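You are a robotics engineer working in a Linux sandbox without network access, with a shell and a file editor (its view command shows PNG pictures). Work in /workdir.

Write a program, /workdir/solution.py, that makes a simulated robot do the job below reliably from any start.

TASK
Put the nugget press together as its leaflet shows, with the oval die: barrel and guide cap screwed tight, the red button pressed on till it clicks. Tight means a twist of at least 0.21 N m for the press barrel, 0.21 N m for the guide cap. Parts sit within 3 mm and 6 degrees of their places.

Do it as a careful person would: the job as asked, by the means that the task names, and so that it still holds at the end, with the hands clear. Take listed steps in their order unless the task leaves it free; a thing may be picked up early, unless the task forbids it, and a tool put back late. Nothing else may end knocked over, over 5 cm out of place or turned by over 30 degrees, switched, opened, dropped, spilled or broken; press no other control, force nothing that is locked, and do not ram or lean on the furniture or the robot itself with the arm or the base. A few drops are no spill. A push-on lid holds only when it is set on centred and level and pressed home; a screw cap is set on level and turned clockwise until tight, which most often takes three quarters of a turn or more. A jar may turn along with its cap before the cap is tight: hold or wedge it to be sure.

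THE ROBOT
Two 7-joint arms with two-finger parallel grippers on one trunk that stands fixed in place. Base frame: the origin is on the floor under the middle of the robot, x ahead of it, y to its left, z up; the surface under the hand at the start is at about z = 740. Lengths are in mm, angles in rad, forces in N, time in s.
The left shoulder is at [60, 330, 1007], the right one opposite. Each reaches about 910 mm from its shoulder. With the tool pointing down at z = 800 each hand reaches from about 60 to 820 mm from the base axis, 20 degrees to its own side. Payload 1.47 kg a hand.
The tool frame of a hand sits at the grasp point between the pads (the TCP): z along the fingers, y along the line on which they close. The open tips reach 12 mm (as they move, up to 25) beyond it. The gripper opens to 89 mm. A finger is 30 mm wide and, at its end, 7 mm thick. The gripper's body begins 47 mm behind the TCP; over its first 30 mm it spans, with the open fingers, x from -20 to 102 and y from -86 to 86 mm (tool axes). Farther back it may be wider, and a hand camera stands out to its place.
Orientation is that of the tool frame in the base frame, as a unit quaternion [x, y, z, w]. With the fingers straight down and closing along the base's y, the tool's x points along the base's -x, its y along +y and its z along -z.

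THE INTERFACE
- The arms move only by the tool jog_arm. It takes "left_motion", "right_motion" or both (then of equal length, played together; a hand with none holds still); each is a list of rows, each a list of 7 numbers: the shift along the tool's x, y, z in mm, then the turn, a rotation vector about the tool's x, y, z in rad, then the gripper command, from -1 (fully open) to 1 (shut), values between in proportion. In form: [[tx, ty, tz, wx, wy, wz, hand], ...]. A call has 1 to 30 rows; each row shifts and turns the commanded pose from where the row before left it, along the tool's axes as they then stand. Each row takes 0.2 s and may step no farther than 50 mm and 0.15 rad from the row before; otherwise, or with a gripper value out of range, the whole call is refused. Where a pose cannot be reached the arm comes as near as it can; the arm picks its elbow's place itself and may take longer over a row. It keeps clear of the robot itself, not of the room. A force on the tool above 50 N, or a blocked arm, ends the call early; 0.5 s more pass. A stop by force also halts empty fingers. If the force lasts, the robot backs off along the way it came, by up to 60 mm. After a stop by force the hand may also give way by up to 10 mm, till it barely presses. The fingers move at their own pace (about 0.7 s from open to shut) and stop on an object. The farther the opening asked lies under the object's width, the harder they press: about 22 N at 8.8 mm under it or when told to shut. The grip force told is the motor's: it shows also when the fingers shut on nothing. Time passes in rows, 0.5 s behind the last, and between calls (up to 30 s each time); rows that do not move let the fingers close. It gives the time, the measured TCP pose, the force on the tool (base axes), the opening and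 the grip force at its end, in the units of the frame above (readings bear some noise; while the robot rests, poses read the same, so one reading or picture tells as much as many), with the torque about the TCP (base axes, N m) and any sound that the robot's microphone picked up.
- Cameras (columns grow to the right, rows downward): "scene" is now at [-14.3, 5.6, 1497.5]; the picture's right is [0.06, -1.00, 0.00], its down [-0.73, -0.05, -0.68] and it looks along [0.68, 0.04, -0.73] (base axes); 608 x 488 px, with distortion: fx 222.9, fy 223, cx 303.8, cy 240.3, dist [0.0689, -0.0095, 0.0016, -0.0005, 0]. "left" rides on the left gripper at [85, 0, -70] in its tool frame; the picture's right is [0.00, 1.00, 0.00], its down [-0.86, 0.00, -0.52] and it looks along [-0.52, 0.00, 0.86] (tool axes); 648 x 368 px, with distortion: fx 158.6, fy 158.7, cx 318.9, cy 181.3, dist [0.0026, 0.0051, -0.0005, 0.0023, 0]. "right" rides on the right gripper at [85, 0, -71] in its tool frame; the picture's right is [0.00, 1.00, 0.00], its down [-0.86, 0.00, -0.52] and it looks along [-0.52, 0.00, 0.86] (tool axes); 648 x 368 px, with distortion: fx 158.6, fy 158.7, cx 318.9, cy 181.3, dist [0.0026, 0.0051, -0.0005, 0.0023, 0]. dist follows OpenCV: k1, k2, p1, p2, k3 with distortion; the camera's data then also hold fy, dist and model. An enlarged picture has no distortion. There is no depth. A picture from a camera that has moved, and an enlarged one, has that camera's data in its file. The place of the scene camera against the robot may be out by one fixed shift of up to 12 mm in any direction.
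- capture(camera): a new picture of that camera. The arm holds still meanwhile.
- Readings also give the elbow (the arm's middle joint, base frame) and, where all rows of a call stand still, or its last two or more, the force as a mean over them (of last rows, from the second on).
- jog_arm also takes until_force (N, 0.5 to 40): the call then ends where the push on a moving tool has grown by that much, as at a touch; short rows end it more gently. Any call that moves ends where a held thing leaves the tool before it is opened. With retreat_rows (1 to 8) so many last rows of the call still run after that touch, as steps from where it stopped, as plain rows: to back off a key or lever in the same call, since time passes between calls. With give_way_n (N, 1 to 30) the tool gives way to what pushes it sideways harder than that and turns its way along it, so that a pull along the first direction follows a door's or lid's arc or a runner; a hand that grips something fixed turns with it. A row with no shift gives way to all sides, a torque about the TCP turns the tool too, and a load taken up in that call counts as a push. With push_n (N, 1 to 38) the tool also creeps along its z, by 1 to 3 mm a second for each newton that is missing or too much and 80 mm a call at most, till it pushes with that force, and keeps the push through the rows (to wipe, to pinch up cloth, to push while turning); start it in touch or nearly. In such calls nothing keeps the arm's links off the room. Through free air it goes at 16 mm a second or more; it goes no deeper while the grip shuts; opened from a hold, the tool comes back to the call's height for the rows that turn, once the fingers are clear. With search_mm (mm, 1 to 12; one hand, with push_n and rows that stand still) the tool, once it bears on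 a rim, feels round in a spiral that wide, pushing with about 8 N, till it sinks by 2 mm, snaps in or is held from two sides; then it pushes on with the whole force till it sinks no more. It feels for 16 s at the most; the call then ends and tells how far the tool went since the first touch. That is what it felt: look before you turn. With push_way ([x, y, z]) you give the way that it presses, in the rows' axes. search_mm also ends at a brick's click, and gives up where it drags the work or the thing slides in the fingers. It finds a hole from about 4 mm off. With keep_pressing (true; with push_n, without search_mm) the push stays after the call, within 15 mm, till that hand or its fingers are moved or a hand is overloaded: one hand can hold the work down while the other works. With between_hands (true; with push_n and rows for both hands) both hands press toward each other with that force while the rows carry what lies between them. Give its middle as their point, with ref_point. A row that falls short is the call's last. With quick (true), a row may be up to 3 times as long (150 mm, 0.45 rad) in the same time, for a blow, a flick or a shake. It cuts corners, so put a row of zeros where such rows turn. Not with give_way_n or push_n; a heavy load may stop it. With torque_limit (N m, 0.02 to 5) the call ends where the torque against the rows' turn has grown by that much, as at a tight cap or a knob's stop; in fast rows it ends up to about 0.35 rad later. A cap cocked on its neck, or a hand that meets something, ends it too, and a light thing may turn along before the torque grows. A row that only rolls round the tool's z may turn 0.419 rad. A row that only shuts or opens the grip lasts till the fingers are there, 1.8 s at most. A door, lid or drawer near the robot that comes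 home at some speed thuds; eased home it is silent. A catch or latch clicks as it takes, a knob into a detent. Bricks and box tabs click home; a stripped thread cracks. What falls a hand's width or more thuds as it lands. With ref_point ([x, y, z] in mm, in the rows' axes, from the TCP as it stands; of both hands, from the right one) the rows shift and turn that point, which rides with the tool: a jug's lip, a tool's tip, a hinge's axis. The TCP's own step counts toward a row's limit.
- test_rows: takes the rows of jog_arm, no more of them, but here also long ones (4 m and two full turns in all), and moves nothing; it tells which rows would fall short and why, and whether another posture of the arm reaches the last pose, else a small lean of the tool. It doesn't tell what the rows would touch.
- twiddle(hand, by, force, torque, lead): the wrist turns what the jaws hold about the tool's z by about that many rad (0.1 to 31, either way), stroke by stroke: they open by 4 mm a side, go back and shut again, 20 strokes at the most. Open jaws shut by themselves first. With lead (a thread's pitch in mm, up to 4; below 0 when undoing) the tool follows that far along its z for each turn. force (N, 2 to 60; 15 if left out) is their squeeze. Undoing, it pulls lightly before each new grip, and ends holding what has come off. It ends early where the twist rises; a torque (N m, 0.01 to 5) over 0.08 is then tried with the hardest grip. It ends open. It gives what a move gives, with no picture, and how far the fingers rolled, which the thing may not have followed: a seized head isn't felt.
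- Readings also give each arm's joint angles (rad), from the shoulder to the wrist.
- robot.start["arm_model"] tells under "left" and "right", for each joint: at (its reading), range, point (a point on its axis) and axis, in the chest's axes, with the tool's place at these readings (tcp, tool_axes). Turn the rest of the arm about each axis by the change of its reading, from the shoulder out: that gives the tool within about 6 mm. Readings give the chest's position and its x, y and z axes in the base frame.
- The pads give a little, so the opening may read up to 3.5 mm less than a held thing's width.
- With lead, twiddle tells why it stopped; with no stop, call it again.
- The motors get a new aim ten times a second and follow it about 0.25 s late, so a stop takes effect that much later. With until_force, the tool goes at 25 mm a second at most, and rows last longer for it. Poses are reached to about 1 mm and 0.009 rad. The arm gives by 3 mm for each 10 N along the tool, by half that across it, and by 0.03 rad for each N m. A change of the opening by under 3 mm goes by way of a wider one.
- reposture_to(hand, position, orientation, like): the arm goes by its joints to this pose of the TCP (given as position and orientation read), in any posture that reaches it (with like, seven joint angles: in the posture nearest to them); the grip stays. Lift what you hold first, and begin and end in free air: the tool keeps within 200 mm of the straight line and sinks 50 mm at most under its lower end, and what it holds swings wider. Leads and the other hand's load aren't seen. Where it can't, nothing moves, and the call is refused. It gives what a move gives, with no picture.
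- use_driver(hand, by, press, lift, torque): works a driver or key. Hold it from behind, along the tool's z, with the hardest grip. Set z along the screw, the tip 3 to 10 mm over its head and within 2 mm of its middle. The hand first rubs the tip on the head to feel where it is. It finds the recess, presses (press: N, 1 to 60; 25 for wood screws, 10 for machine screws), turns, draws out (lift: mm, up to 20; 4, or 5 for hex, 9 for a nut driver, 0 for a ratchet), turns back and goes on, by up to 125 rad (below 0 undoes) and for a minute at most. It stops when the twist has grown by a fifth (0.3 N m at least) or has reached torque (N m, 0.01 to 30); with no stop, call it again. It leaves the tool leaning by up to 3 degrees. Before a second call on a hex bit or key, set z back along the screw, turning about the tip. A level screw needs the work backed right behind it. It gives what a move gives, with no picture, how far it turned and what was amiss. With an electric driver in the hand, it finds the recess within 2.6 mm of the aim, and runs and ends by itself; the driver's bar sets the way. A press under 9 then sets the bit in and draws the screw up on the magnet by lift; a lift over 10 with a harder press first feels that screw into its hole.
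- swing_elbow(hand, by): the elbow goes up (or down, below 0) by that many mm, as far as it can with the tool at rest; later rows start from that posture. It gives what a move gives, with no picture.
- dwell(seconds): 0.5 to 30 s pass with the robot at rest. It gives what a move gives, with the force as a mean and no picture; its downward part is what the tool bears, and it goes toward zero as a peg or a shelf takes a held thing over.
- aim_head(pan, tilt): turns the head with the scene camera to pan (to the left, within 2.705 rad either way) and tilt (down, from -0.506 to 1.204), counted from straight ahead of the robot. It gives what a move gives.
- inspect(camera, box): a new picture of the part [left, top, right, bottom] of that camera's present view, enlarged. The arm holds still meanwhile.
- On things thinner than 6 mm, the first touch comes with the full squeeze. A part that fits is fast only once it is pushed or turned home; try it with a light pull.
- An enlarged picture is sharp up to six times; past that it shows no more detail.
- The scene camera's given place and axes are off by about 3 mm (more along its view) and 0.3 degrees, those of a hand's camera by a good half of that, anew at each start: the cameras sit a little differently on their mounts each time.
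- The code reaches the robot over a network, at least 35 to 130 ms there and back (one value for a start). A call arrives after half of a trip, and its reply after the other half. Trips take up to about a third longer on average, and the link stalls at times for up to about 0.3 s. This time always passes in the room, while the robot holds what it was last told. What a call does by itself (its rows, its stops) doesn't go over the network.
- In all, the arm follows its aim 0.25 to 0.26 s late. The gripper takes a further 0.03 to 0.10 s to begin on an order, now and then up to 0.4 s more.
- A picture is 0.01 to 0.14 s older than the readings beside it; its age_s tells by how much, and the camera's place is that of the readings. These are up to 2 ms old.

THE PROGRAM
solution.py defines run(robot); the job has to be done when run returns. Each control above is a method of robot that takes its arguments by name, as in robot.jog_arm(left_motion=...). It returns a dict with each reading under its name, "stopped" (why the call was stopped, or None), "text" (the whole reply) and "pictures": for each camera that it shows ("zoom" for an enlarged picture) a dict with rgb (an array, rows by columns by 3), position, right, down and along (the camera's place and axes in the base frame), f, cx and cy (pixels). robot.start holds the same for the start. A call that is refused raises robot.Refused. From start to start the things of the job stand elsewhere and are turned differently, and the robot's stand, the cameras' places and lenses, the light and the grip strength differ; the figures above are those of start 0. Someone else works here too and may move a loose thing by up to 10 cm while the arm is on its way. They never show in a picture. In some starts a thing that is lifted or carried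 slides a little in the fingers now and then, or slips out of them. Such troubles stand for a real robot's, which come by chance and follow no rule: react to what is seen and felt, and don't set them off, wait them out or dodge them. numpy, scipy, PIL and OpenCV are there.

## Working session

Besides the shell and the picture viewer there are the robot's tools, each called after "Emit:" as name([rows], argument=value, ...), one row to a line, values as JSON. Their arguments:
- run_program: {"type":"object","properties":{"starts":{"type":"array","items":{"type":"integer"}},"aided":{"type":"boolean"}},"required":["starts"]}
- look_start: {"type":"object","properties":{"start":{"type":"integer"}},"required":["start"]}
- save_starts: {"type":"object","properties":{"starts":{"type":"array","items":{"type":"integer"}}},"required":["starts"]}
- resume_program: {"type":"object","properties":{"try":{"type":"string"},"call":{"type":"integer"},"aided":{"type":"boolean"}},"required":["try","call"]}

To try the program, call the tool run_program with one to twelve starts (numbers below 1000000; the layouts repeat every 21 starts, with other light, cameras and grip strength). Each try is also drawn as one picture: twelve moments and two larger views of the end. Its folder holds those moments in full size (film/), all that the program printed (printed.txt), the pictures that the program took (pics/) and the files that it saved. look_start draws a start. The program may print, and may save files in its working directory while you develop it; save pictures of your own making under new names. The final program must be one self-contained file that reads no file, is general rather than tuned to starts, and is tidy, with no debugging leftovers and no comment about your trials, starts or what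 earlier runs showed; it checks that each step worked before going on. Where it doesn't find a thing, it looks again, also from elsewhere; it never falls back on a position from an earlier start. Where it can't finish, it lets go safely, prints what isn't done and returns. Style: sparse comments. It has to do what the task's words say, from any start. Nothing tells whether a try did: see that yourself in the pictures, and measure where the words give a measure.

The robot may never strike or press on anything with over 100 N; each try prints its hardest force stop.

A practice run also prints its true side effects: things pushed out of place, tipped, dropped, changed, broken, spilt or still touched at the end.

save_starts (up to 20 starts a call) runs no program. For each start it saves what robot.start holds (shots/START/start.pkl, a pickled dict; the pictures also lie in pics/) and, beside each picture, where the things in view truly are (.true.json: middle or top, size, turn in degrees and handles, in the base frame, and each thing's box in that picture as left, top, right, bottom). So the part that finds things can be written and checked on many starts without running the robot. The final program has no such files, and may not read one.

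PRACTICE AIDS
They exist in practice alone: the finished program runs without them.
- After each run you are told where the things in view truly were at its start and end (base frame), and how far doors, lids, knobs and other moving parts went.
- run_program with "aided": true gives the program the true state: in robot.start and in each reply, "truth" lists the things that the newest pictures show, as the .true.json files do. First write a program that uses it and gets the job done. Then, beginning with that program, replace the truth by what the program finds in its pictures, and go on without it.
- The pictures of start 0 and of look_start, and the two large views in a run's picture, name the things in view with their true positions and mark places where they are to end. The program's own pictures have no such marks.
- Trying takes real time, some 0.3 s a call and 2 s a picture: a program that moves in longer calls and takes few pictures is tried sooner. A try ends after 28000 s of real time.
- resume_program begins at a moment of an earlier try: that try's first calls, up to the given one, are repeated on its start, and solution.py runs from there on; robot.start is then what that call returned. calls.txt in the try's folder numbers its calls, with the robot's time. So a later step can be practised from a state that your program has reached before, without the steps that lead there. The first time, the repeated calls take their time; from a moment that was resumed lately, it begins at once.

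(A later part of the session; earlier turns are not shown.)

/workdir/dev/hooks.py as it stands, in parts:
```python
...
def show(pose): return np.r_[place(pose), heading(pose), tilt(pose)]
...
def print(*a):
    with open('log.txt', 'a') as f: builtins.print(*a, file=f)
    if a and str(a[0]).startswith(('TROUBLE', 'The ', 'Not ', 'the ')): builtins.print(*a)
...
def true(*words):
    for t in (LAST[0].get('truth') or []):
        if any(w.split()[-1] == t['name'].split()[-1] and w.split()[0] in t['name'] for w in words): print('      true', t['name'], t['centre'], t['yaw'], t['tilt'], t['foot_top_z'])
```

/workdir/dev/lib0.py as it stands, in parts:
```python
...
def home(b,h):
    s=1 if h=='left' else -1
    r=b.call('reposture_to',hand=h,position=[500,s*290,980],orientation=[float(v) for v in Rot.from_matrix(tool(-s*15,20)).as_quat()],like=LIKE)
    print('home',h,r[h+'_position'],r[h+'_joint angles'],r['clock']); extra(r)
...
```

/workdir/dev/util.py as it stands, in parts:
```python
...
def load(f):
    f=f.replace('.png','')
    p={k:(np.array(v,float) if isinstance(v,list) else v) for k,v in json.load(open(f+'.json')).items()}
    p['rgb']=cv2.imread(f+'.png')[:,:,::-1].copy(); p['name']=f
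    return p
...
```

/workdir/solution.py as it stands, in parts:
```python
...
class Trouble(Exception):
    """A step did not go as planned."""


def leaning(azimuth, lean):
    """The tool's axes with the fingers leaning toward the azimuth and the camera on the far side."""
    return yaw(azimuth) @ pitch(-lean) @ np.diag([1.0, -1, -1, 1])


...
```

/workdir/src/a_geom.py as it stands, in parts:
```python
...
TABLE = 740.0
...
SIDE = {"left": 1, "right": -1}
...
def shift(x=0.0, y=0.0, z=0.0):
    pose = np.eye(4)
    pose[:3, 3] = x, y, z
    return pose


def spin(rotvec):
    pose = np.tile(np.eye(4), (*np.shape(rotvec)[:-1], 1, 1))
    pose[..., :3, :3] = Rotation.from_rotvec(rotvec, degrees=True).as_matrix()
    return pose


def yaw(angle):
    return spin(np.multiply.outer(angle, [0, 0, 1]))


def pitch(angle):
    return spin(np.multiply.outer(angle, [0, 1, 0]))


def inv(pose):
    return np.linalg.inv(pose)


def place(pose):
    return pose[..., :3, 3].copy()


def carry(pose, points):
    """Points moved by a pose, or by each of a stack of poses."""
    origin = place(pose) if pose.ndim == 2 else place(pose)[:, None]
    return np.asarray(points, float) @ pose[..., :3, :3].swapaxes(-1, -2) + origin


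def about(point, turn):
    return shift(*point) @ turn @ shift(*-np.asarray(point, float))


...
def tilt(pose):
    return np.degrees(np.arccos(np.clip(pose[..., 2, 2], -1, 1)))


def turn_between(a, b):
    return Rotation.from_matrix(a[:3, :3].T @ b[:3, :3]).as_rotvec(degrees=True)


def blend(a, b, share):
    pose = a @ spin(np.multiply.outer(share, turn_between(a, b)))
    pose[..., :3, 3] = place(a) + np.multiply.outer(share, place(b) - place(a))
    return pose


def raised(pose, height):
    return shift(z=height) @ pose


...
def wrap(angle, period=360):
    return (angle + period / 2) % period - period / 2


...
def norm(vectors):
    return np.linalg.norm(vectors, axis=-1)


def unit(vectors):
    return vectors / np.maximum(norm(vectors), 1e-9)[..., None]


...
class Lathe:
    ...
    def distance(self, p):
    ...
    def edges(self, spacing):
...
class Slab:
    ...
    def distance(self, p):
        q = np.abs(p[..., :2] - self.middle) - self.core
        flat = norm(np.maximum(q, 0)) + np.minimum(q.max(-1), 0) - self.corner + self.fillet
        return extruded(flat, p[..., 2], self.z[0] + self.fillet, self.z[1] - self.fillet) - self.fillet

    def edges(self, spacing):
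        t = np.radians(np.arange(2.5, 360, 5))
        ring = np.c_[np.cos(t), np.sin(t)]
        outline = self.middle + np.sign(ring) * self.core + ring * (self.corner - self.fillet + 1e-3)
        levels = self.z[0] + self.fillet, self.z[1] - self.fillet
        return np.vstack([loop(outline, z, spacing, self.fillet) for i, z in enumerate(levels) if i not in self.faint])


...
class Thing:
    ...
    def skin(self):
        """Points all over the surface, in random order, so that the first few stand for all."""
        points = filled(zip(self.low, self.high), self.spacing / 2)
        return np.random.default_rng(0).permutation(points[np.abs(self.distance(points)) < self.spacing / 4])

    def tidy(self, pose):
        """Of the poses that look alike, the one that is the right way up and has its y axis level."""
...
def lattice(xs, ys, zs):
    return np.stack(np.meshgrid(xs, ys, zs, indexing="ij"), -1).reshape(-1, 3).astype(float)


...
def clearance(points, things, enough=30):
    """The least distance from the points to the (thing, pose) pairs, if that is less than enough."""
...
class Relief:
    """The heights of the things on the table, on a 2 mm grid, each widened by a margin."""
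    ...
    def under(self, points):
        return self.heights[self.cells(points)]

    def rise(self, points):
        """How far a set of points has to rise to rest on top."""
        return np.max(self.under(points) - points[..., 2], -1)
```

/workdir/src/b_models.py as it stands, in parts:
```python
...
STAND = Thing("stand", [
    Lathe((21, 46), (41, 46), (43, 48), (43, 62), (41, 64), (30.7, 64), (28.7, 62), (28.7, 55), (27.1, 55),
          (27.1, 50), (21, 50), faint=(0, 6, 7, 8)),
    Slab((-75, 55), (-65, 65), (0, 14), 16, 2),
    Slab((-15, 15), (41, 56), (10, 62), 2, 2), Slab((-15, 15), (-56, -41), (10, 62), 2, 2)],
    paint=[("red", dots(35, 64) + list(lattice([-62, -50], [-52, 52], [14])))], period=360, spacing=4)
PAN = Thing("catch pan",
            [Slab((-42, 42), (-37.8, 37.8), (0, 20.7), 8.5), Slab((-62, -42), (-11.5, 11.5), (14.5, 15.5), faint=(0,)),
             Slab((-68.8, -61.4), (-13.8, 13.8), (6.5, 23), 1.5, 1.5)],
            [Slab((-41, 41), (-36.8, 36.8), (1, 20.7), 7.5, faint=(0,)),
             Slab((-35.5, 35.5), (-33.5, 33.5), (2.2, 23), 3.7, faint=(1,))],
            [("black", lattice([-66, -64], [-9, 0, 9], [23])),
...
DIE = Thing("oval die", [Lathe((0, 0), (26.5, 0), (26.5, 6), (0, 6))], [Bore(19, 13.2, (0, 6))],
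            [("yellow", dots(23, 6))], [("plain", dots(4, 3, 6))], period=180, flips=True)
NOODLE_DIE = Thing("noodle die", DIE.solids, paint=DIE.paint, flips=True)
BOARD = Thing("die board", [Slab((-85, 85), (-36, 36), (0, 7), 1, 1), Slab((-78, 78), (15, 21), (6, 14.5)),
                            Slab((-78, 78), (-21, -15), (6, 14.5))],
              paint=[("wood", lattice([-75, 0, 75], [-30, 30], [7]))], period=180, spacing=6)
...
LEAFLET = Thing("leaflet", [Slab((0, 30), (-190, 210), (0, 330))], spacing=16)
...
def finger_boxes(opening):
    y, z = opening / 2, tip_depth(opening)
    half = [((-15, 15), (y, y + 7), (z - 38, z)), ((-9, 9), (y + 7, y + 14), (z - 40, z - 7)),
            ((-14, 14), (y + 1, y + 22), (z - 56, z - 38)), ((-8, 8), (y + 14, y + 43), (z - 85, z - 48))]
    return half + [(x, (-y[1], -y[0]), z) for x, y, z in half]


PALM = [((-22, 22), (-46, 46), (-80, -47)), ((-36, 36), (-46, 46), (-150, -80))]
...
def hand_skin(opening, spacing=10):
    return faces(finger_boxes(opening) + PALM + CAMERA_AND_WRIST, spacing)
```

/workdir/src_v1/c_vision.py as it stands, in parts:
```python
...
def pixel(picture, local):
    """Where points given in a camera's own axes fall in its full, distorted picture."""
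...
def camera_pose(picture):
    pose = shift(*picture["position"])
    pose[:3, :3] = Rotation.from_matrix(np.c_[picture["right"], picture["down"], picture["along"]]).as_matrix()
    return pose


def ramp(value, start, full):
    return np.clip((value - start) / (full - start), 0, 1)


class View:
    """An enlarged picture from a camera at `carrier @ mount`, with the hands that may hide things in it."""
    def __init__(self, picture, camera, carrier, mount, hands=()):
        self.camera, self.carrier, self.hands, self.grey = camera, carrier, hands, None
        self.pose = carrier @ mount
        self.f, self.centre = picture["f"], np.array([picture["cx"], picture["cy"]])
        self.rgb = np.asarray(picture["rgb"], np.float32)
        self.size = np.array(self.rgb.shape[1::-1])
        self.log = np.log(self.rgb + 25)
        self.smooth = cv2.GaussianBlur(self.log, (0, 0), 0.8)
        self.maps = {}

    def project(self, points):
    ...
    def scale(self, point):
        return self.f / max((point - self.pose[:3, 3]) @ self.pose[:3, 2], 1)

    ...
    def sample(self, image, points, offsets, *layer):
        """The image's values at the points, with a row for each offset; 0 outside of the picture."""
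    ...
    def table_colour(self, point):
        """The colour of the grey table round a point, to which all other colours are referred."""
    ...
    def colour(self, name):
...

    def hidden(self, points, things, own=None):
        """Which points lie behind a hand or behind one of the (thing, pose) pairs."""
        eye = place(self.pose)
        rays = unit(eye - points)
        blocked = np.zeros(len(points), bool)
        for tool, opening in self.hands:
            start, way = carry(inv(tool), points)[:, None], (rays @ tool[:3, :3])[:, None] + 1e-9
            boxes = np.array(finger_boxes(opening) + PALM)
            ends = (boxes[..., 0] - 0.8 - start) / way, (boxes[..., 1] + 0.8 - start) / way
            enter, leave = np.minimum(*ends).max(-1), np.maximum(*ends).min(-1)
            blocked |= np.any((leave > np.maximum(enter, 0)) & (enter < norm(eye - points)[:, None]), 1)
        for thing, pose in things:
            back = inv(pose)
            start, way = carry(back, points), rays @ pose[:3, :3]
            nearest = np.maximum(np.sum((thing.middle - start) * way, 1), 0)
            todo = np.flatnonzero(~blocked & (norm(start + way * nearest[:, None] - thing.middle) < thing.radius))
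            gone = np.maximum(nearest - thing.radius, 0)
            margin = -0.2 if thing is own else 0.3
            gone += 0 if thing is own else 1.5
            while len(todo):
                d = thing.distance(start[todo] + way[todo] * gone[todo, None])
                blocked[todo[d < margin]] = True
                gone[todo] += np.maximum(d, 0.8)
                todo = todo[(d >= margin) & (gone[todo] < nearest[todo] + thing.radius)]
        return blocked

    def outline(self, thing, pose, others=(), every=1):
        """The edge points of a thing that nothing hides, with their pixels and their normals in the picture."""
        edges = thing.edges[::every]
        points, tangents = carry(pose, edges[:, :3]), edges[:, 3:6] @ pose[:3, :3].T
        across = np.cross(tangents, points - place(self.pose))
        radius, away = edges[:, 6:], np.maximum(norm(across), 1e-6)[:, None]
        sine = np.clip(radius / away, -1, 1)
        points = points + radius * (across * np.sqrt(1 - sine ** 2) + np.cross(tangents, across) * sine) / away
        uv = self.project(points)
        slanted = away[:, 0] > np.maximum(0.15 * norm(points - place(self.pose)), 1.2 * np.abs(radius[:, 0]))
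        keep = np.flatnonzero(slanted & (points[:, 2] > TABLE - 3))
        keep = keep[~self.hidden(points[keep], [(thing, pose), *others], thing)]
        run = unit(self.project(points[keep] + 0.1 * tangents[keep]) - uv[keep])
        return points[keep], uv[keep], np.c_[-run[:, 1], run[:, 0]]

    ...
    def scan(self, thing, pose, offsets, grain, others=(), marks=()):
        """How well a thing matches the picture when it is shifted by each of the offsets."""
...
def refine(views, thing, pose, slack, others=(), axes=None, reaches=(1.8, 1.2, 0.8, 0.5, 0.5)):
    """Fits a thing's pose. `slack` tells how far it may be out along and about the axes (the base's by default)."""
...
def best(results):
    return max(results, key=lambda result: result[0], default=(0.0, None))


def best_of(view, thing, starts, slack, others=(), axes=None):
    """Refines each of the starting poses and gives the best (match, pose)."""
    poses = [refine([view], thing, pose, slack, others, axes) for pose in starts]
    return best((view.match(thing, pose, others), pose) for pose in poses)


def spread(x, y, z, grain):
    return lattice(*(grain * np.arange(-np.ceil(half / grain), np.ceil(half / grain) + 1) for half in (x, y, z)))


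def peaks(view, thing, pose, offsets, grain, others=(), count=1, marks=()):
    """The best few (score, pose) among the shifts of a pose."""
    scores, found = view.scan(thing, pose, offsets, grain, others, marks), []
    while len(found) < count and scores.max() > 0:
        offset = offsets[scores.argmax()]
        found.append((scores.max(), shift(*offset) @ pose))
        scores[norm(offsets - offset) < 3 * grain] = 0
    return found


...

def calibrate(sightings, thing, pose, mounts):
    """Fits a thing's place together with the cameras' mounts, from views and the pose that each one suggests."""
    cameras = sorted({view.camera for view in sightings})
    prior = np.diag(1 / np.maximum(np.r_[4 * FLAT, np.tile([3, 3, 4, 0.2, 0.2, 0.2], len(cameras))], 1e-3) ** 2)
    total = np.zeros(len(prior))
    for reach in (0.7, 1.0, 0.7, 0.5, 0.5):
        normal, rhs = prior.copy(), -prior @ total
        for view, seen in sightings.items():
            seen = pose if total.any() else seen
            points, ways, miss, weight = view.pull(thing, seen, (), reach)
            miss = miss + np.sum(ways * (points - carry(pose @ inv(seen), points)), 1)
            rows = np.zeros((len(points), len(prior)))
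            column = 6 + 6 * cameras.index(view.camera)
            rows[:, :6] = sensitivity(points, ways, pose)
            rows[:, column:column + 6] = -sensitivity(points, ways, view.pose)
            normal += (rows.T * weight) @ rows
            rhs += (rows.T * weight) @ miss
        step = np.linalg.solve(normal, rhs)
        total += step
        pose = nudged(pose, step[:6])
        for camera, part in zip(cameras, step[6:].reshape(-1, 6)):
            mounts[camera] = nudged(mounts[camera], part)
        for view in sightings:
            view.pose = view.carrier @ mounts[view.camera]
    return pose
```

```bash
cd /workdir; python - <<'E'
s=open('src/c_vision.py').read()
s=s.replace('''def ramp(value, start, full):
    return np.clip((value - start) / (full - start), 0, 1)


''','''def hidden(eye, hands, points, things, own=None):
    """Which points lie behind one of the (tool, opening) hands or one of the (thing, pose) pairs."""
    rays = unit(eye - points)
    blocked = np.zeros(len(points), bool)
    for tool, opening in hands:
        start, way = carry(inv(tool), points)[:, None], (rays @ tool[:3, :3])[:, None] + 1e-9
        boxes = np.array(finger_boxes(opening) + PALM)
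        ends = (boxes[..., 0] - 0.8 - start) / way, (boxes[..., 1] + 0.8 - start) / way
        enter, leave = np.minimum(*ends).max(-1), np.maximum(*ends).min(-1)
        blocked |= np.any((leave > np.maximum(enter, 0)) & (enter < norm(eye - points)[:, None]), 1)
    for thing, pose in things:
        start, way = carry(inv(pose), points), rays @ pose[:3, :3]
        nearest = np.maximum(np.sum((thing.middle - start) * way, 1), 0)
        todo = np.flatnonzero(~blocked & (norm(start + way * nearest[:, None] - thing.middle) < thing.radius))
        end = np.minimum(nearest + thing.radius, norm(eye - points))
        gone = np.maximum(nearest - thing.radius, 0) + (0 if thing is own else 1.5)
        margin = -0.2 if thing is own else 0.3
        while len(todo):
            d = thing.distance(start[todo] + way[todo] * gone[todo, None])
            blocked[todo[d < margin]] = True
            gone[todo] += np.maximum(d, 0.8)
            todo = todo[(d >= margin) & (gone[todo] < end[todo])]
    return blocked


''')
a=s.index('    def hidden(self'); b=s.index('    def outline')
s=s[:a]+'''    def compare(self, earlier):
        """Makes "new" a colour: that of whatever has changed since an earlier picture of the same place."""
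        change = cv2.GaussianBlur(self.log - earlier.log, (0, 0), 1.5)
        change -= np.median(change, (0, 1))
        self.maps["new"] = cv2.dilate(ramp(np.abs(change).max(-1), 0.06, 0.14), np.ones((3, 3), np.uint8))

    def hidden(self, points, things, own=None):
        return hidden(place(self.pose), self.hands, points, things, own)

'''+s[b:]
s=s.replace('''        self.maps = {}
''','''        self.maps = {"new": np.ones(self.rgb.shape[:2], np.float32)}
''')
a=s.index('def best_of'); b=s.index('def spread')
s=s[:a]+'''def best_of(views, thing, starts, slack, others=(), axes=None):
    """Refines each of the starting poses and gives the best (match, pose)."""
    poses = [refine(views, thing, pose, slack, others, axes) for pose in starts]
    return best((np.mean([view.match(thing, pose, others) for view in views]), pose) for pose in poses)


'''+s[b:]
a=s.index('def peaks'); b=s.index('def calibrate')
s=s[:a]+'''def peaks(views, thing, pose, offsets, grain, others=(), count=1, marks=()):
    """The best few (score, pose) among the shifts of a pose."""
    scores, found = np.mean([view.scan(thing, pose, offsets, grain, others, marks) for view in views], 0), []
    while len(found) < count and scores.max() > 0:
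        offset = offsets[scores.argmax()]
        found.append((scores.max(), shift(*offset) @ pose))
        scores[norm(offsets - offset) < 3 * grain] = 0
    return found


def ranked(results):
    return [pose for _, pose in sorted(results, key=lambda result: -result[0])]


def shortlist(results, thing, others, at_one_place):
    """The best dozen poses in which a thing is clear of the others."""
    poses = []
    for pose in ranked(results):
        middle = carry(pose, thing.middle)
        if (sum(norm(middle - carry(other, thing.middle)) < 6 + thing.radius / 4 for other in poses) < at_one_place
                and all(norm(carry(at, other.middle) - middle) > 4 for other, at in others)
                and clearance(carry(pose, thing.edges[:, :3]), others, 0) > -2.5 - (tilt(pose) > 3) * thing.radius / 10):
            poses.append(pose)
        if len(poses) == 12:
            break
    return poses


def tiles(view, middle, span, grain):
    """Cuts an area into patches in which a thing looks alike: their centres, and the offsets that fill one."""
    counts = np.ceil(10 * np.asarray(span) / norm(place(view.pose) - middle) - 0.5).clip(1).astype(int)
    half = np.asarray(span) / counts
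    centres = lattice(*(size * np.arange(1 - count, count, 2) for size, count in zip(half, counts)), [0])
    return centres + [*middle[:2], 0], spread(*half, 0, grain)


FLAT, FREE = np.array([5.0, 5, 0, 0, 0, 8]), np.array([3.0, 3, 2, 5, 5, 8])


def upright(thing, z=TABLE, within=180):
    if not thing.period:
        return [shift(z=z)]
    within, step = min(within, thing.period / 2), min(12.0, 280 / thing.radius)
    return list(shift(z=z) @ yaw(np.linspace(-within, within, 2 * int(within / step + 0.9) + 1)))


def search(view, thing, rests, middle, span, others=()):
    """The best (match, pose) of a thing within `span` (x, y) of `middle`; `rests` are its poses at the origin."""
    grain = 2.0 if thing.radius < 50 else 3.0
    centres, offsets = tiles(view, middle, span, grain)
    found = [result for centre, rest in itertools.product(centres, rests)
             for result in peaks([view], thing, shift(*centre) @ rest, offsets, grain,
                                 others if max(span) < 30 else (), 3, thing.marks)]
    coarse = shortlist(found, thing, others, 3)
    fine = [result for pose in coarse for result in peaks([view], thing, pose, spread(4, 4, 0, 0.7), 0.7, others, 2)]
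    return best_of([view], thing, ranked(fine)[:5] + coarse[:1], FLAT, others)


@cache
def tumbles(thing):
    """All ways in which a thing may lie, with its middle at the origin, each with the points of its underside."""
    found = []
    for angle in range(0, 46 if thing is PAN else 91 if thing.flips else 181, 15):
        ways = np.linspace(0, 360, max(1, round(24 * np.sin(np.radians(angle)))), endpoint=False)
        for way, twist in itertools.product(ways, range(0, thing.period or 1, 15)):
            pose = yaw(way) @ pitch(angle) @ yaw(twist - way) @ shift(*-thing.middle)
            points = carry(pose, thing.skin[:3000])
            points = points[np.argsort(points[:, 2])]
            lowest = np.unique(np.floor(points[:, :2] / (thing.radius / 6)) @ [1, 1000], return_index=True)[1]
            found.append((pose, points[lowest]))
    return found


def climb(views, thing, pose, others):
    """Turns and shifts a pose, in ever smaller steps, for as long as it matches better."""
    for grain in np.geomspace(max(thing.radius / 14, 1), 0.7, 3 if thing.radius > 25 else 2):
        offsets = spread(2 * grain, 2 * grain, grain, grain)
        turns = spin(np.vstack([np.zeros(3), np.eye(3), -np.eye(3)]) * 100 * grain / thing.radius)
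        score = 0
        for _ in range(4):
            better, moved = best(result for turn in turns for result in peaks(
                views, thing, about(carry(pose, thing.middle), turn) @ pose, offsets, grain, others))
            if better < score + 0.004:
                break
            score, pose = better, moved
    return pose


def rummage(views, thing, middle, span, others):
    """Like search, for a thing that may have fallen on anything, any way up; gives all (match, pose) worth a look."""
    relief, grain, near = Relief(others, 3), max(2.0, thing.radius / 14), max(span) < 60
    centres, offsets = tiles(views[0], middle, span, grain)
    traces, found = [], []
    for view in views:
        trace = view.colour("new") * (view.colour(thing.paint[0][0]) if thing.paint else 1)
        traces.append(cv2.dilate(trace, np.ones((int(2 * thing.radius * view.scale(middle)),) * 2, np.uint8)))
    for centre in centres:
        spots = centre + offsets
        spots[:, 2] = relief.under(spots) + thing.radius / 3
        spots = spots[sum(view.sample(trace, spots, np.zeros((1, 3)))[0] for view, trace in zip(views, traces)) > 0.7]
        for pose, underside in tumbles(thing) if len(spots) else ():
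            spots[:, 2] = relief.rise(underside + spots[:, None] * [1, 1, 0])
            mean = np.median(spots, 0)
            found += peaks(views, thing, shift(*mean) @ pose, spots - mean, grain, others if near else (), 2,
                           [("new", thing.skin[:24])])
    return [best_of(views, thing, [climb(views, thing, pose, others)], FREE, others)
            for pose in shortlist(found, thing, others, 12 if near else 3)]


'''+s[b:]
open('src/c_vision.py','w').write(s)
E
cat > src/d_motion.py <<'E'


# ---------------------------------------------------------------- moving

class Trouble(Exception):
    """A step did not go as planned."""


@dataclass(eq=False)
class Grip:
    thing: Thing
    pose: np.ndarray  # of the tool, in the thing's frame
    width: float
    cost: float = 0.0

    @property
    def opening(self):
        return min(self.width + 22, max(self.width + 12, 80))


def leaning(azimuth, lean):
    """The tool's axes with the fingers leaning toward the azimuth and the camera on the far side."""
    return yaw(azimuth) @ pitch(-lean) @ np.diag([1.0, -1, -1, 1])


def azimuth_of(tool):
    return wrap(np.degrees(np.arctan2(tool[..., 1, 1], tool[..., 0, 1])) + 90)


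def stretch(side, tool):
    """The distance from the shoulder to the wrist; the arm is straight at 649."""
    along = tool[..., :3, 2]
    arm = np.array([60, 330 * SIDE[side], 1007]) - place(tool) + 246.8 * along
    return np.hypot(np.sum(arm * along, -1), norm(np.cross(arm, along)) - 76)


def twist(side, tool):
    """How far the hand is turned from the way its arm points."""
    return abs(wrap(azimuth_of(tool) - np.degrees(np.arctan2(tool[1, 3] - 330 * SIDE[side], tool[0, 3] - 60))))


def paced(poses, speed, turn):
    """Poses along a line of poses, at most `speed` and `turn` apart, easing in and out."""
    along = np.cumsum([0] + [max(norm(place(b) - place(a)) / speed, norm(turn_between(a, b)) / turn, 1e-6)
                             for a, b in zip(poses, poses[1:])])
    ticks = np.arange(1, np.ceil(along[-1]) + 3)
    steps = np.minimum(np.minimum(ticks, ticks[::-1]), 3)
    at = np.interp(np.cumsum(steps) / steps.sum() * along[-1], along, np.arange(len(poses)))
    legs = np.minimum(at.astype(int), len(poses) - 2)
    return [blend(poses[leg], poses[leg + 1], value - leg) for leg, value in zip(legs, at)]


def overpass(corners, body, relief, floor):
    """The lowest way along the corners on which the body's points stay above the floor and clear of all things."""
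    path = [corners[0]]
    for a, b in zip(corners, corners[1:]):
        count = 1 + int(max(norm(place(b)[:2] - place(a)[:2]) / 12, norm(turn_between(a, b)) / 6))
        path.extend(blend(a, b, np.arange(1, count + 1) / count))
    path = np.array(path)
    points = carry(path, body)
    heights = path[:, 2, 3] + np.maximum(relief.rise(points) + 15, floor - points[..., 2].min(1))
    heights[[0, -1]] = np.maximum(heights, path[:, 2, 3])[[0, -1]]
    heights = np.minimum(np.maximum.accumulate(heights), np.maximum.accumulate(heights[::-1])[::-1])
    apart = np.abs(np.subtract.outer(np.arange(len(path)), np.arange(len(path))))
    path[:, 2, 3] = np.max(heights - 25 * np.maximum(apart - 1, 0), 1)
    return np.array([corners[0], *path, corners[-1]])


def course(side, start, goal, things, opening, load=None):
    """Up, across and down, within reach. A load goes low and round things rather than over them."""
    body, relief = hand_skin(opening, 18), Relief(things, 13)
    if load:
        body = np.vstack([body, carry(inv(load.pose), load.thing.skin[:300])])

    def cost(path):
        risk = np.ones(len(path))
        if load:
            points = carry(path @ inv(load.pose), load.thing.skin[:30])
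            risk += (points[..., 2].min(1) - TABLE) / 20 + 3 * np.any(relief.under(points) > TABLE + 3, 1)
        steps = np.maximum(norm(np.diff(place(path), axis=0)), 8)
        return steps @ (risk[1:] + risk[:-1]) + 500 * np.sum(np.maximum(stretch(side, path) - 634, 0))

    floor = TABLE + (15 if load else 85)
    paths = [overpass([start, goal], body, relief, floor)]
    if load or stretch(side, paths[0]).max() > 634:
        low, high = sorted([start[1, 3], goal[1, 3]])
        for corner in lattice(np.arange(515, 700, 35), np.clip(np.arange(low - 70, high + 71, 35), -300, 340), [0]):
            before, after = (norm(place(end)[:2] - corner[:2]) for end in (start, goal))
            for share in (before / (before + after), 1.0):
                via = blend(start, goal, share)
                via[:2, 3] = corner[:2]
                paths.append(overpass([start, via, goal], body, relief, floor))
    return list(min(paths, key=cost))


class Rig:
    """The robot with its latest readings and what is known about its cameras."""

    def __init__(self, robot):
        self.robot, self.readings = robot, robot.start
        self.hands = {side: Hand(self, side) for side in SIDE}
        self.lenses = dict(robot.start["pictures"])
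        self.mounts = {side: inv(hand.pose) @ camera_pose(self.lenses[side]) for side, hand in self.hands.items()}
        self.mounts["scene"] = np.eye(4)
        self.greys = {}

    def call(self, control, **arguments):
        try:
            reply = getattr(self.robot, control)(**arguments)
        except self.robot.Refused as refusal:
            raise Trouble(f"{control} was refused: {refusal}") from refusal
        if "left_position" in reply:
            self.readings = reply
        return reply

    def aim_head(self, pan, down):
        self.call("aim_head", pan=float(np.radians(pan)), tilt=float(np.radians(down)))
        self.lenses["scene"] = self.call("capture", camera="scene")["pictures"]["scene"]

    def view(self, camera, point, radius):
        """An enlarged picture of what lies within the radius of a point."""
        self.call("dwell", seconds=0.6)
        hand, lens = self.hands.get(camera), self.lenses[camera]
        carrier = hand.pose if hand else camera_pose(lens)
        local = carry(inv(carrier @ self.mounts[camera]), point) + radius * np.array([[-1, -1, 0], [1, 1, 0]])
        local[:, 2] = np.maximum(local[:, 2], norm(local[:, :2]) / 2.5)
        corners, size = pixel(lens, local), np.array(lens["rgb"].shape[1::-1])
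        half = np.clip(np.max(np.ptp(corners, axis=0) / size), 1 / 6, 1) * size / 2
        centre = np.clip(corners.mean(0), half, size - half)
        box = [int(value) for value in (*(centre - half), *(centre + half))]
        picture = self.call("inspect", camera=camera, box=box)["pictures"]["zoom"]
        view = View(picture, camera, carrier, self.mounts[camera], [(carrier, hand.width)] if hand else [])
        view.grey = self.greys.setdefault(camera, view.table_colour(point))
        return view


class Hand:
    def __init__(self, rig, side):
        self.rig, self.side = rig, side
        self.opening, self.load, self.parked = 89.0, None, False
        self.home = shift(400, 480 * SIDE[side], 1000) @ leaning(-15 * SIDE[side], 20)

    def read(self, name):
        return np.array(self.rig.readings[f"{self.side}_{name}"], float)

    @property
    def pose(self):
        turn = Rotation.from_quat(self.read("orientation"))
        return shift(*self.read("position")) @ spin(turn.as_rotvec(degrees=True))

    @property
    def held(self):
        """The pose of the thing in the fingers."""
        return self.pose @ inv(self.load.pose)

    @property
    def width(self):
        return float(self.read("grip_width"))

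    @property
    def push(self):
        """How hard the hand presses down."""
        return float(self.read("contact_force")[2])

    def rows(self, path):
        grip = 1 - 2 * self.opening / 89
        return [[float(value) for value in (*place(inv(a) @ b), *np.radians(turn_between(a, b)), grip)]
                for a, b in zip([self.pose, *path], path)]

    def follow(self, path, **options):
        """Goes through the poses, a row each; gives why it was stopped, if it was."""
        rows = self.rows([*path, path[-1]])
        for first in range(0, len(rows), 30):
            reply = self.rig.call("jog_arm", **{f"{self.side}_motion": rows[first:first + 30]}, **options)
            self.parked = False
            if self.load and self.width < 0.6 * self.load.width:
                raise Trouble(f"the {self.load.thing.name} slipped from the fingers")
            if reply["stopped"]:
                return reply["stopped"]
        if norm(place(self.pose) - place(path[-1])) > 8 and "out of reach" in reply["text"]:
            raise Trouble(f"the {self.side} hand fell short")
        return None

    def move(self, *legs, speed=30):
        """Goes through free air; each leg is a list of poses."""
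        path = [self.pose]
        for leg in legs:
            if norm(place(leg[-1]) - place(path[-1])) > 1 or norm(turn_between(path[-1], leg[-1])) > 0.5:
                path += paced([path[-1], *leg], speed, 7)
        why = self.follow(path)
        if why:
            raise Trouble(f"the {self.side} hand was stopped: {why}")

    def feel(self, *poses, force=3.0, speed=4):
        """Goes slowly and stops at a touch; tells whether the way was free."""
        return not self.follow(paced([self.pose, *poses], speed, 3), until_force=force)

    def lift(self, height):
        return self.feel(raised(self.pose, height), force=8, speed=6)

    def settle(self, goal):
        for _ in range(4):
            if norm(place(goal) - place(self.pose)) < 0.55 and norm(turn_between(self.pose, goal)) < 0.7:
                break
            self.feel(blend(self.pose, goal, 0.8), force=8)

    def grip(self, opening):
        if opening != self.opening:
            self.opening = opening
            self.rig.call("jog_arm", **{f"{self.side}_motion": self.rows([self.pose])})

    def travel(self, goal, things):
        if norm(place(goal) - place(self.pose)) > 3 or norm(turn_between(self.pose, goal)) > 3:
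            path = course(self.side, self.pose, goal, things, round(self.width), self.load)
            self.move(path[1:2], path[2:-1], path[-1:], speed=20 if self.load else 35)

    def reaches(self, poses):
        poses = [poses[round(index)] for index in np.linspace(0, len(poses) - 1, min(len(poses), 30))]
        return "fall short" not in self.rig.call("test_rows", **{f"{self.side}_motion": self.rows(poses)})["text"]

    def take_posture(self):
        """Goes home by the joints, elbow up and wrist in the middle of its roll."""
        self.rig.call("reposture_to", hand=self.side, position=place(self.home).tolist(),
                      orientation=Rotation.from_matrix(self.home[:3, :3]).as_quat().tolist(),
                      like=[0.19, -0.3, 0.0, 2.4, 0.2, 0.5, -0.3])
        self.parked = True

    def park(self, things):
        if not self.parked:
            self.travel(self.home, things)
            self.take_posture()

    def view(self, point, radius):
        return self.rig.view(self.side, point, radius)
E
cat > src/e_bench.py <<'E'


# ---------------------------------------------------------------- finding things

def rests(thing):
    """The poses, at the origin, in which a thing may have been laid out."""
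    on_board = upright(thing, TABLE + BOARD.high[2]) if thing in (DIE, NOODLE_DIE) else []
    return upright(thing, within=45 if thing is PAN else 180) + on_board


class Bench:
    """Knows where things are, and looks for them."""

    def __init__(self, rig):
        self.rig, self.poses, self.first_views = rig, {}, None

    @property
    def stand(self):
        return self.poses[STAND]

    def things(self, *but):
        return [(thing, pose) for thing, pose in self.poses.items() if thing not in but]

    def park(self, but=None):
        for hand in self.rig.hands.values():
            if hand is not but:
                hand.park(self.things())

    def find_stand(self):
        for head, y, within in ((None, 0, 3), ((0, 48), 0, 30), ((25, 48), 350, 30), ((-25, 48), -350, 30)):
            if head:
                self.rig.aim_head(*head)
            middle = np.array([700, y, TABLE + 30])
            view = self.rig.view("scene", middle, 240)
            match, pose = search(view, STAND, upright(STAND, within=within), middle, (160, 260))
            print("stand", round(match, 2), pose is not None and show(pose), view.grey)  # DBG
            if match > 0.4:
                self.poses = {STAND: pose, LEAFLET: pose @ shift(122) @ pitch(18)}
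                return
        raise Trouble("the stand is not to be seen")

    def overview(self):
        """The left and right halves of the table from the scene camera: pairs of a middle and a view."""
        self.park()
        middles = place(self.stand) + [[-75, 135, 10], [-75, -135, 10]]
        views = [self.rig.view("scene", middle, 170) for middle in middles]
        for view, first in zip(views, self.first_views or ()):
            view.compare(first)
        self.first_views = self.first_views or views
        return list(zip(middles, views))

    def survey(self, halves, thing, least):
        match, pose = best(search(view, thing, rests(thing), middle, (175, 170), self.things(thing))
                           for middle, view in halves)
        print("survey", thing.name, round(match, 2), pose is not None and show(pose), cpu())  # DBG
        if match > least:
            self.poses[thing] = pose

    def lookouts(self, side, height):
        """Poses from which a hand sees the stand from above and aslant, from as far round as it reaches."""
        points = []
        for back, lean, order in ((100, 45, 1), (10, 33, -1)):
            tools = [self.stand @ yaw(azimuth) @ shift(-back, 0, height) @ leaning(0, lean)
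                     for azimuth in range(-60, 61, 10)]
            tools = [tool for tool in tools if stretch(side, tool) < 622]
            points += (tools[:1] + tools[1:][-1:])[::order]
        return points

    def calibrate(self):
        """Measures the stand's place and the hand cameras' mounts, and corrects the scene camera by them."""
        rough, sightings = self.stand, {}
        for hand in self.rig.hands.values():
            for tool in self.lookouts(hand.side, 170):
                hand.travel(tool, self.things())
                view = hand.view(carry(rough, [-10, 0, 40]), 80)
                starts = [pose for z in (-4, 0, 4)
                          for _, pose in peaks([view], STAND, raised(rough, z), spread(22, 22, 0, 1.2), 1.2)]
                match, pose = best_of([view], STAND, starts, [5, 5, 5, 0.3, 0.3, 2])
                print("calib", hand.side, round(match, 2), show(pose), view.grey)  # DBG
                if match > 0.4:
                    sightings[view] = pose
            hand.park(self.things())
        if any(sum(view.camera == side for view in sightings) < 2 for side in SIDE):
            raise Trouble("the hand cameras do not see the stand well")
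        stand = calibrate(sightings, STAND, rough, self.rig.mounts)
        error = shift(*(place(stand) - place(rough)))
        self.poses = {thing: error @ pose for thing, pose in self.things()} | {STAND: stand}
        scene = camera_pose(self.rig.lenses["scene"])
        self.rig.mounts["scene"] = inv(scene) @ error @ scene @ self.rig.mounts["scene"]
        print("calibrated", show(stand), [round(view.match(STAND, stand), 2) for view in sightings], cpu())  # DBG

    def near(self, view, thing, span):
        """The best (match, pose) of a thing about where it was last seen."""
        pose = self.poses[thing]
        return search(view, thing, [shift(*-place(pose)[:2]) @ pose], place(pose), (span, span), self.things(thing))

    def track(self, view, thing, span):
        match, pose = self.near(view, thing, span)
        print("  track", thing.name, round(match, 2), pose is not None and show(pose)); true(thing.name)  # DBG
        if match < 0.42:
            del self.poses[thing]
            raise Trouble(f"the {thing.name} is not where it was")
        self.poses[thing] = pose

    def refresh(self, loose):
        """Sees whether the loose things are still in their places, and looks for those that are not."""
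        halves = self.overview()
        for thing in loose:
            if thing in self.poses and max(self.near(view, thing, 4)[0] for _, view in halves) < 0.4:
                self.survey(halves, thing, 0.5)
        return halves

    def look_at(self, thing, pose):
        """Two views of a thing from well apart, by the hand that sees it best."""
        others, middle = self.things(thing), carry(pose, thing.middle)
        things, points = [*others, (thing, pose)], carry(pose, thing.skin[:60])
        relief, pairs = Relief(things, 13), []
        for side, hand in self.rig.hands.items():
            stations = []
            for azimuth, (back, lean) in itertools.product(range(-80, 81, 20), ((25, 33), (115, 45))):
                tool = shift(*middle) @ yaw(azimuth) @ shift(-back, 0, 25 + thing.radius) @ leaning(0, lean)
                tool = raised(tool, max(0, relief.rise(carry(tool, hand_skin(80, 18))) + 25))
                if stretch(side, tool) < 622 and twist(side, tool) < 80:
                    eye = place(tool @ self.rig.mounts[side])
                    seen = 1 - hidden(eye, [(tool, 80)], points, others).mean()
                    stations.append((seen * min(1, 200 / norm(eye - middle)), unit(eye - middle), tool))
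            for (one, ray, tool), (two, other_ray, other_tool) in itertools.combinations(stations, 2):
                worth = np.sqrt(one * two) * min(norm(ray - other_ray), 0.6) * (1 if hand.parked else 1.5)
                pairs.append((worth - abs(azimuth_of(tool) - azimuth_of(other_tool)) / 5000, (hand, tool, other_tool)))
        if not pairs:
            return []
        hand, *tools = best(pairs)[1]
        self.park(but=hand)
        views = []
        for tool in sorted(tools, key=lambda tool: norm(place(tool) - place(hand.pose))):
            hand.travel(tool, things)
            hand.grip(max(hand.opening, 80))
            views.append(hand.view(middle, 1.3 * thing.radius + 15))
        return views

    def examine(self, thing, pose, berths):
        """Takes a close look where a thing seems to be, in one of its berths or anyhow; tells whether it is there."""
        self.poses.pop(thing, None)
        views, others, middle = self.look_at(thing, pose), self.things(), carry(pose, thing.middle)
        if not views:
            return False
        starts = ranked(result for berth in berths if norm(carry(berth, thing.middle) - middle) < 40
                        for result in peaks(views, thing, berth, spread(3, 3, 0, 1), 1, others))
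        match, found = best_of(views, thing, starts[:3], [2, 2, 2, 2, 2, 5], others)
        if match < 0.55:
            climbed = [climb(views, thing, start, others) for start in starts[:2]]
            match, found = best([(match + 0.03, found), best_of(views, thing, climbed, FREE, others),
                                 *rummage(views, thing, middle, [12 + thing.radius / 5] * 2, others)])
        print("  examine", thing.name, round(match, 2), found is not None and show(found), CALLS, cpu()); true(thing.name)  # DBG
        if match > 0.43:
            self.poses[thing] = thing.tidy(found)
        return match > 0.43

    def suspects(self, halves, thing, berths):
        """Poses worth a close look for a thing that is missing."""
        found = [result for middle, view in halves for result in rummage([view], thing, middle, (190, 180), self.things())]
        found += [result for _, view in halves for berth in berths
                  for result in [(view.match(thing, berth, self.things()), berth)]]
        print("  suspects", [(round(m, 2), show(p)) for m, p in sorted(found, key=lambda r: -r[0])[:5]], cpu()); true(thing.name)  # DBG
        yield from ranked(result for result in found if result[0] > 0.3)[:8]
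        yield berths[0]
        for hand in self.rig.hands.values():
            for tool in self.lookouts(hand.side, 240)[:2]:
                self.park(but=hand)
                hand.travel(tool, self.things())
                middle = carry(self.stand, [-30, 0, 0])
                found = rummage([hand.view(middle, 190)], thing, middle, (150, 200), self.things())
                print("  suspects", hand.side, [(round(m, 2), show(p)) for m, p in sorted(found, key=lambda r: -r[0])[:5]], cpu())  # DBG
                yield from ranked(result for result in found if result[0] > 0.35)[:3]

    def find(self, halves, thing, berths):
        tried = []
        for pose in self.suspects(halves, thing, berths):
            middle = carry(pose, thing.middle)
            if all(norm(middle - other) > 12 for other in tried):
                tried.append(middle)
                if self.examine(thing, pose, berths):
                    return
        raise Lost(f"the {thing.name} is nowhere to be seen")
E
python - <<'E'
s=open('/workdir/src/d_motion.py').read()
s=s.replace('''    """A step did not go as planned."""

''','''    """A step did not go as planned."""


class Lost(Trouble):
    """A part cannot be found or cannot be taken."""

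''')
open('/workdir/src/d_motion.py','w').write(s)
E
```

```text
(no output)
```

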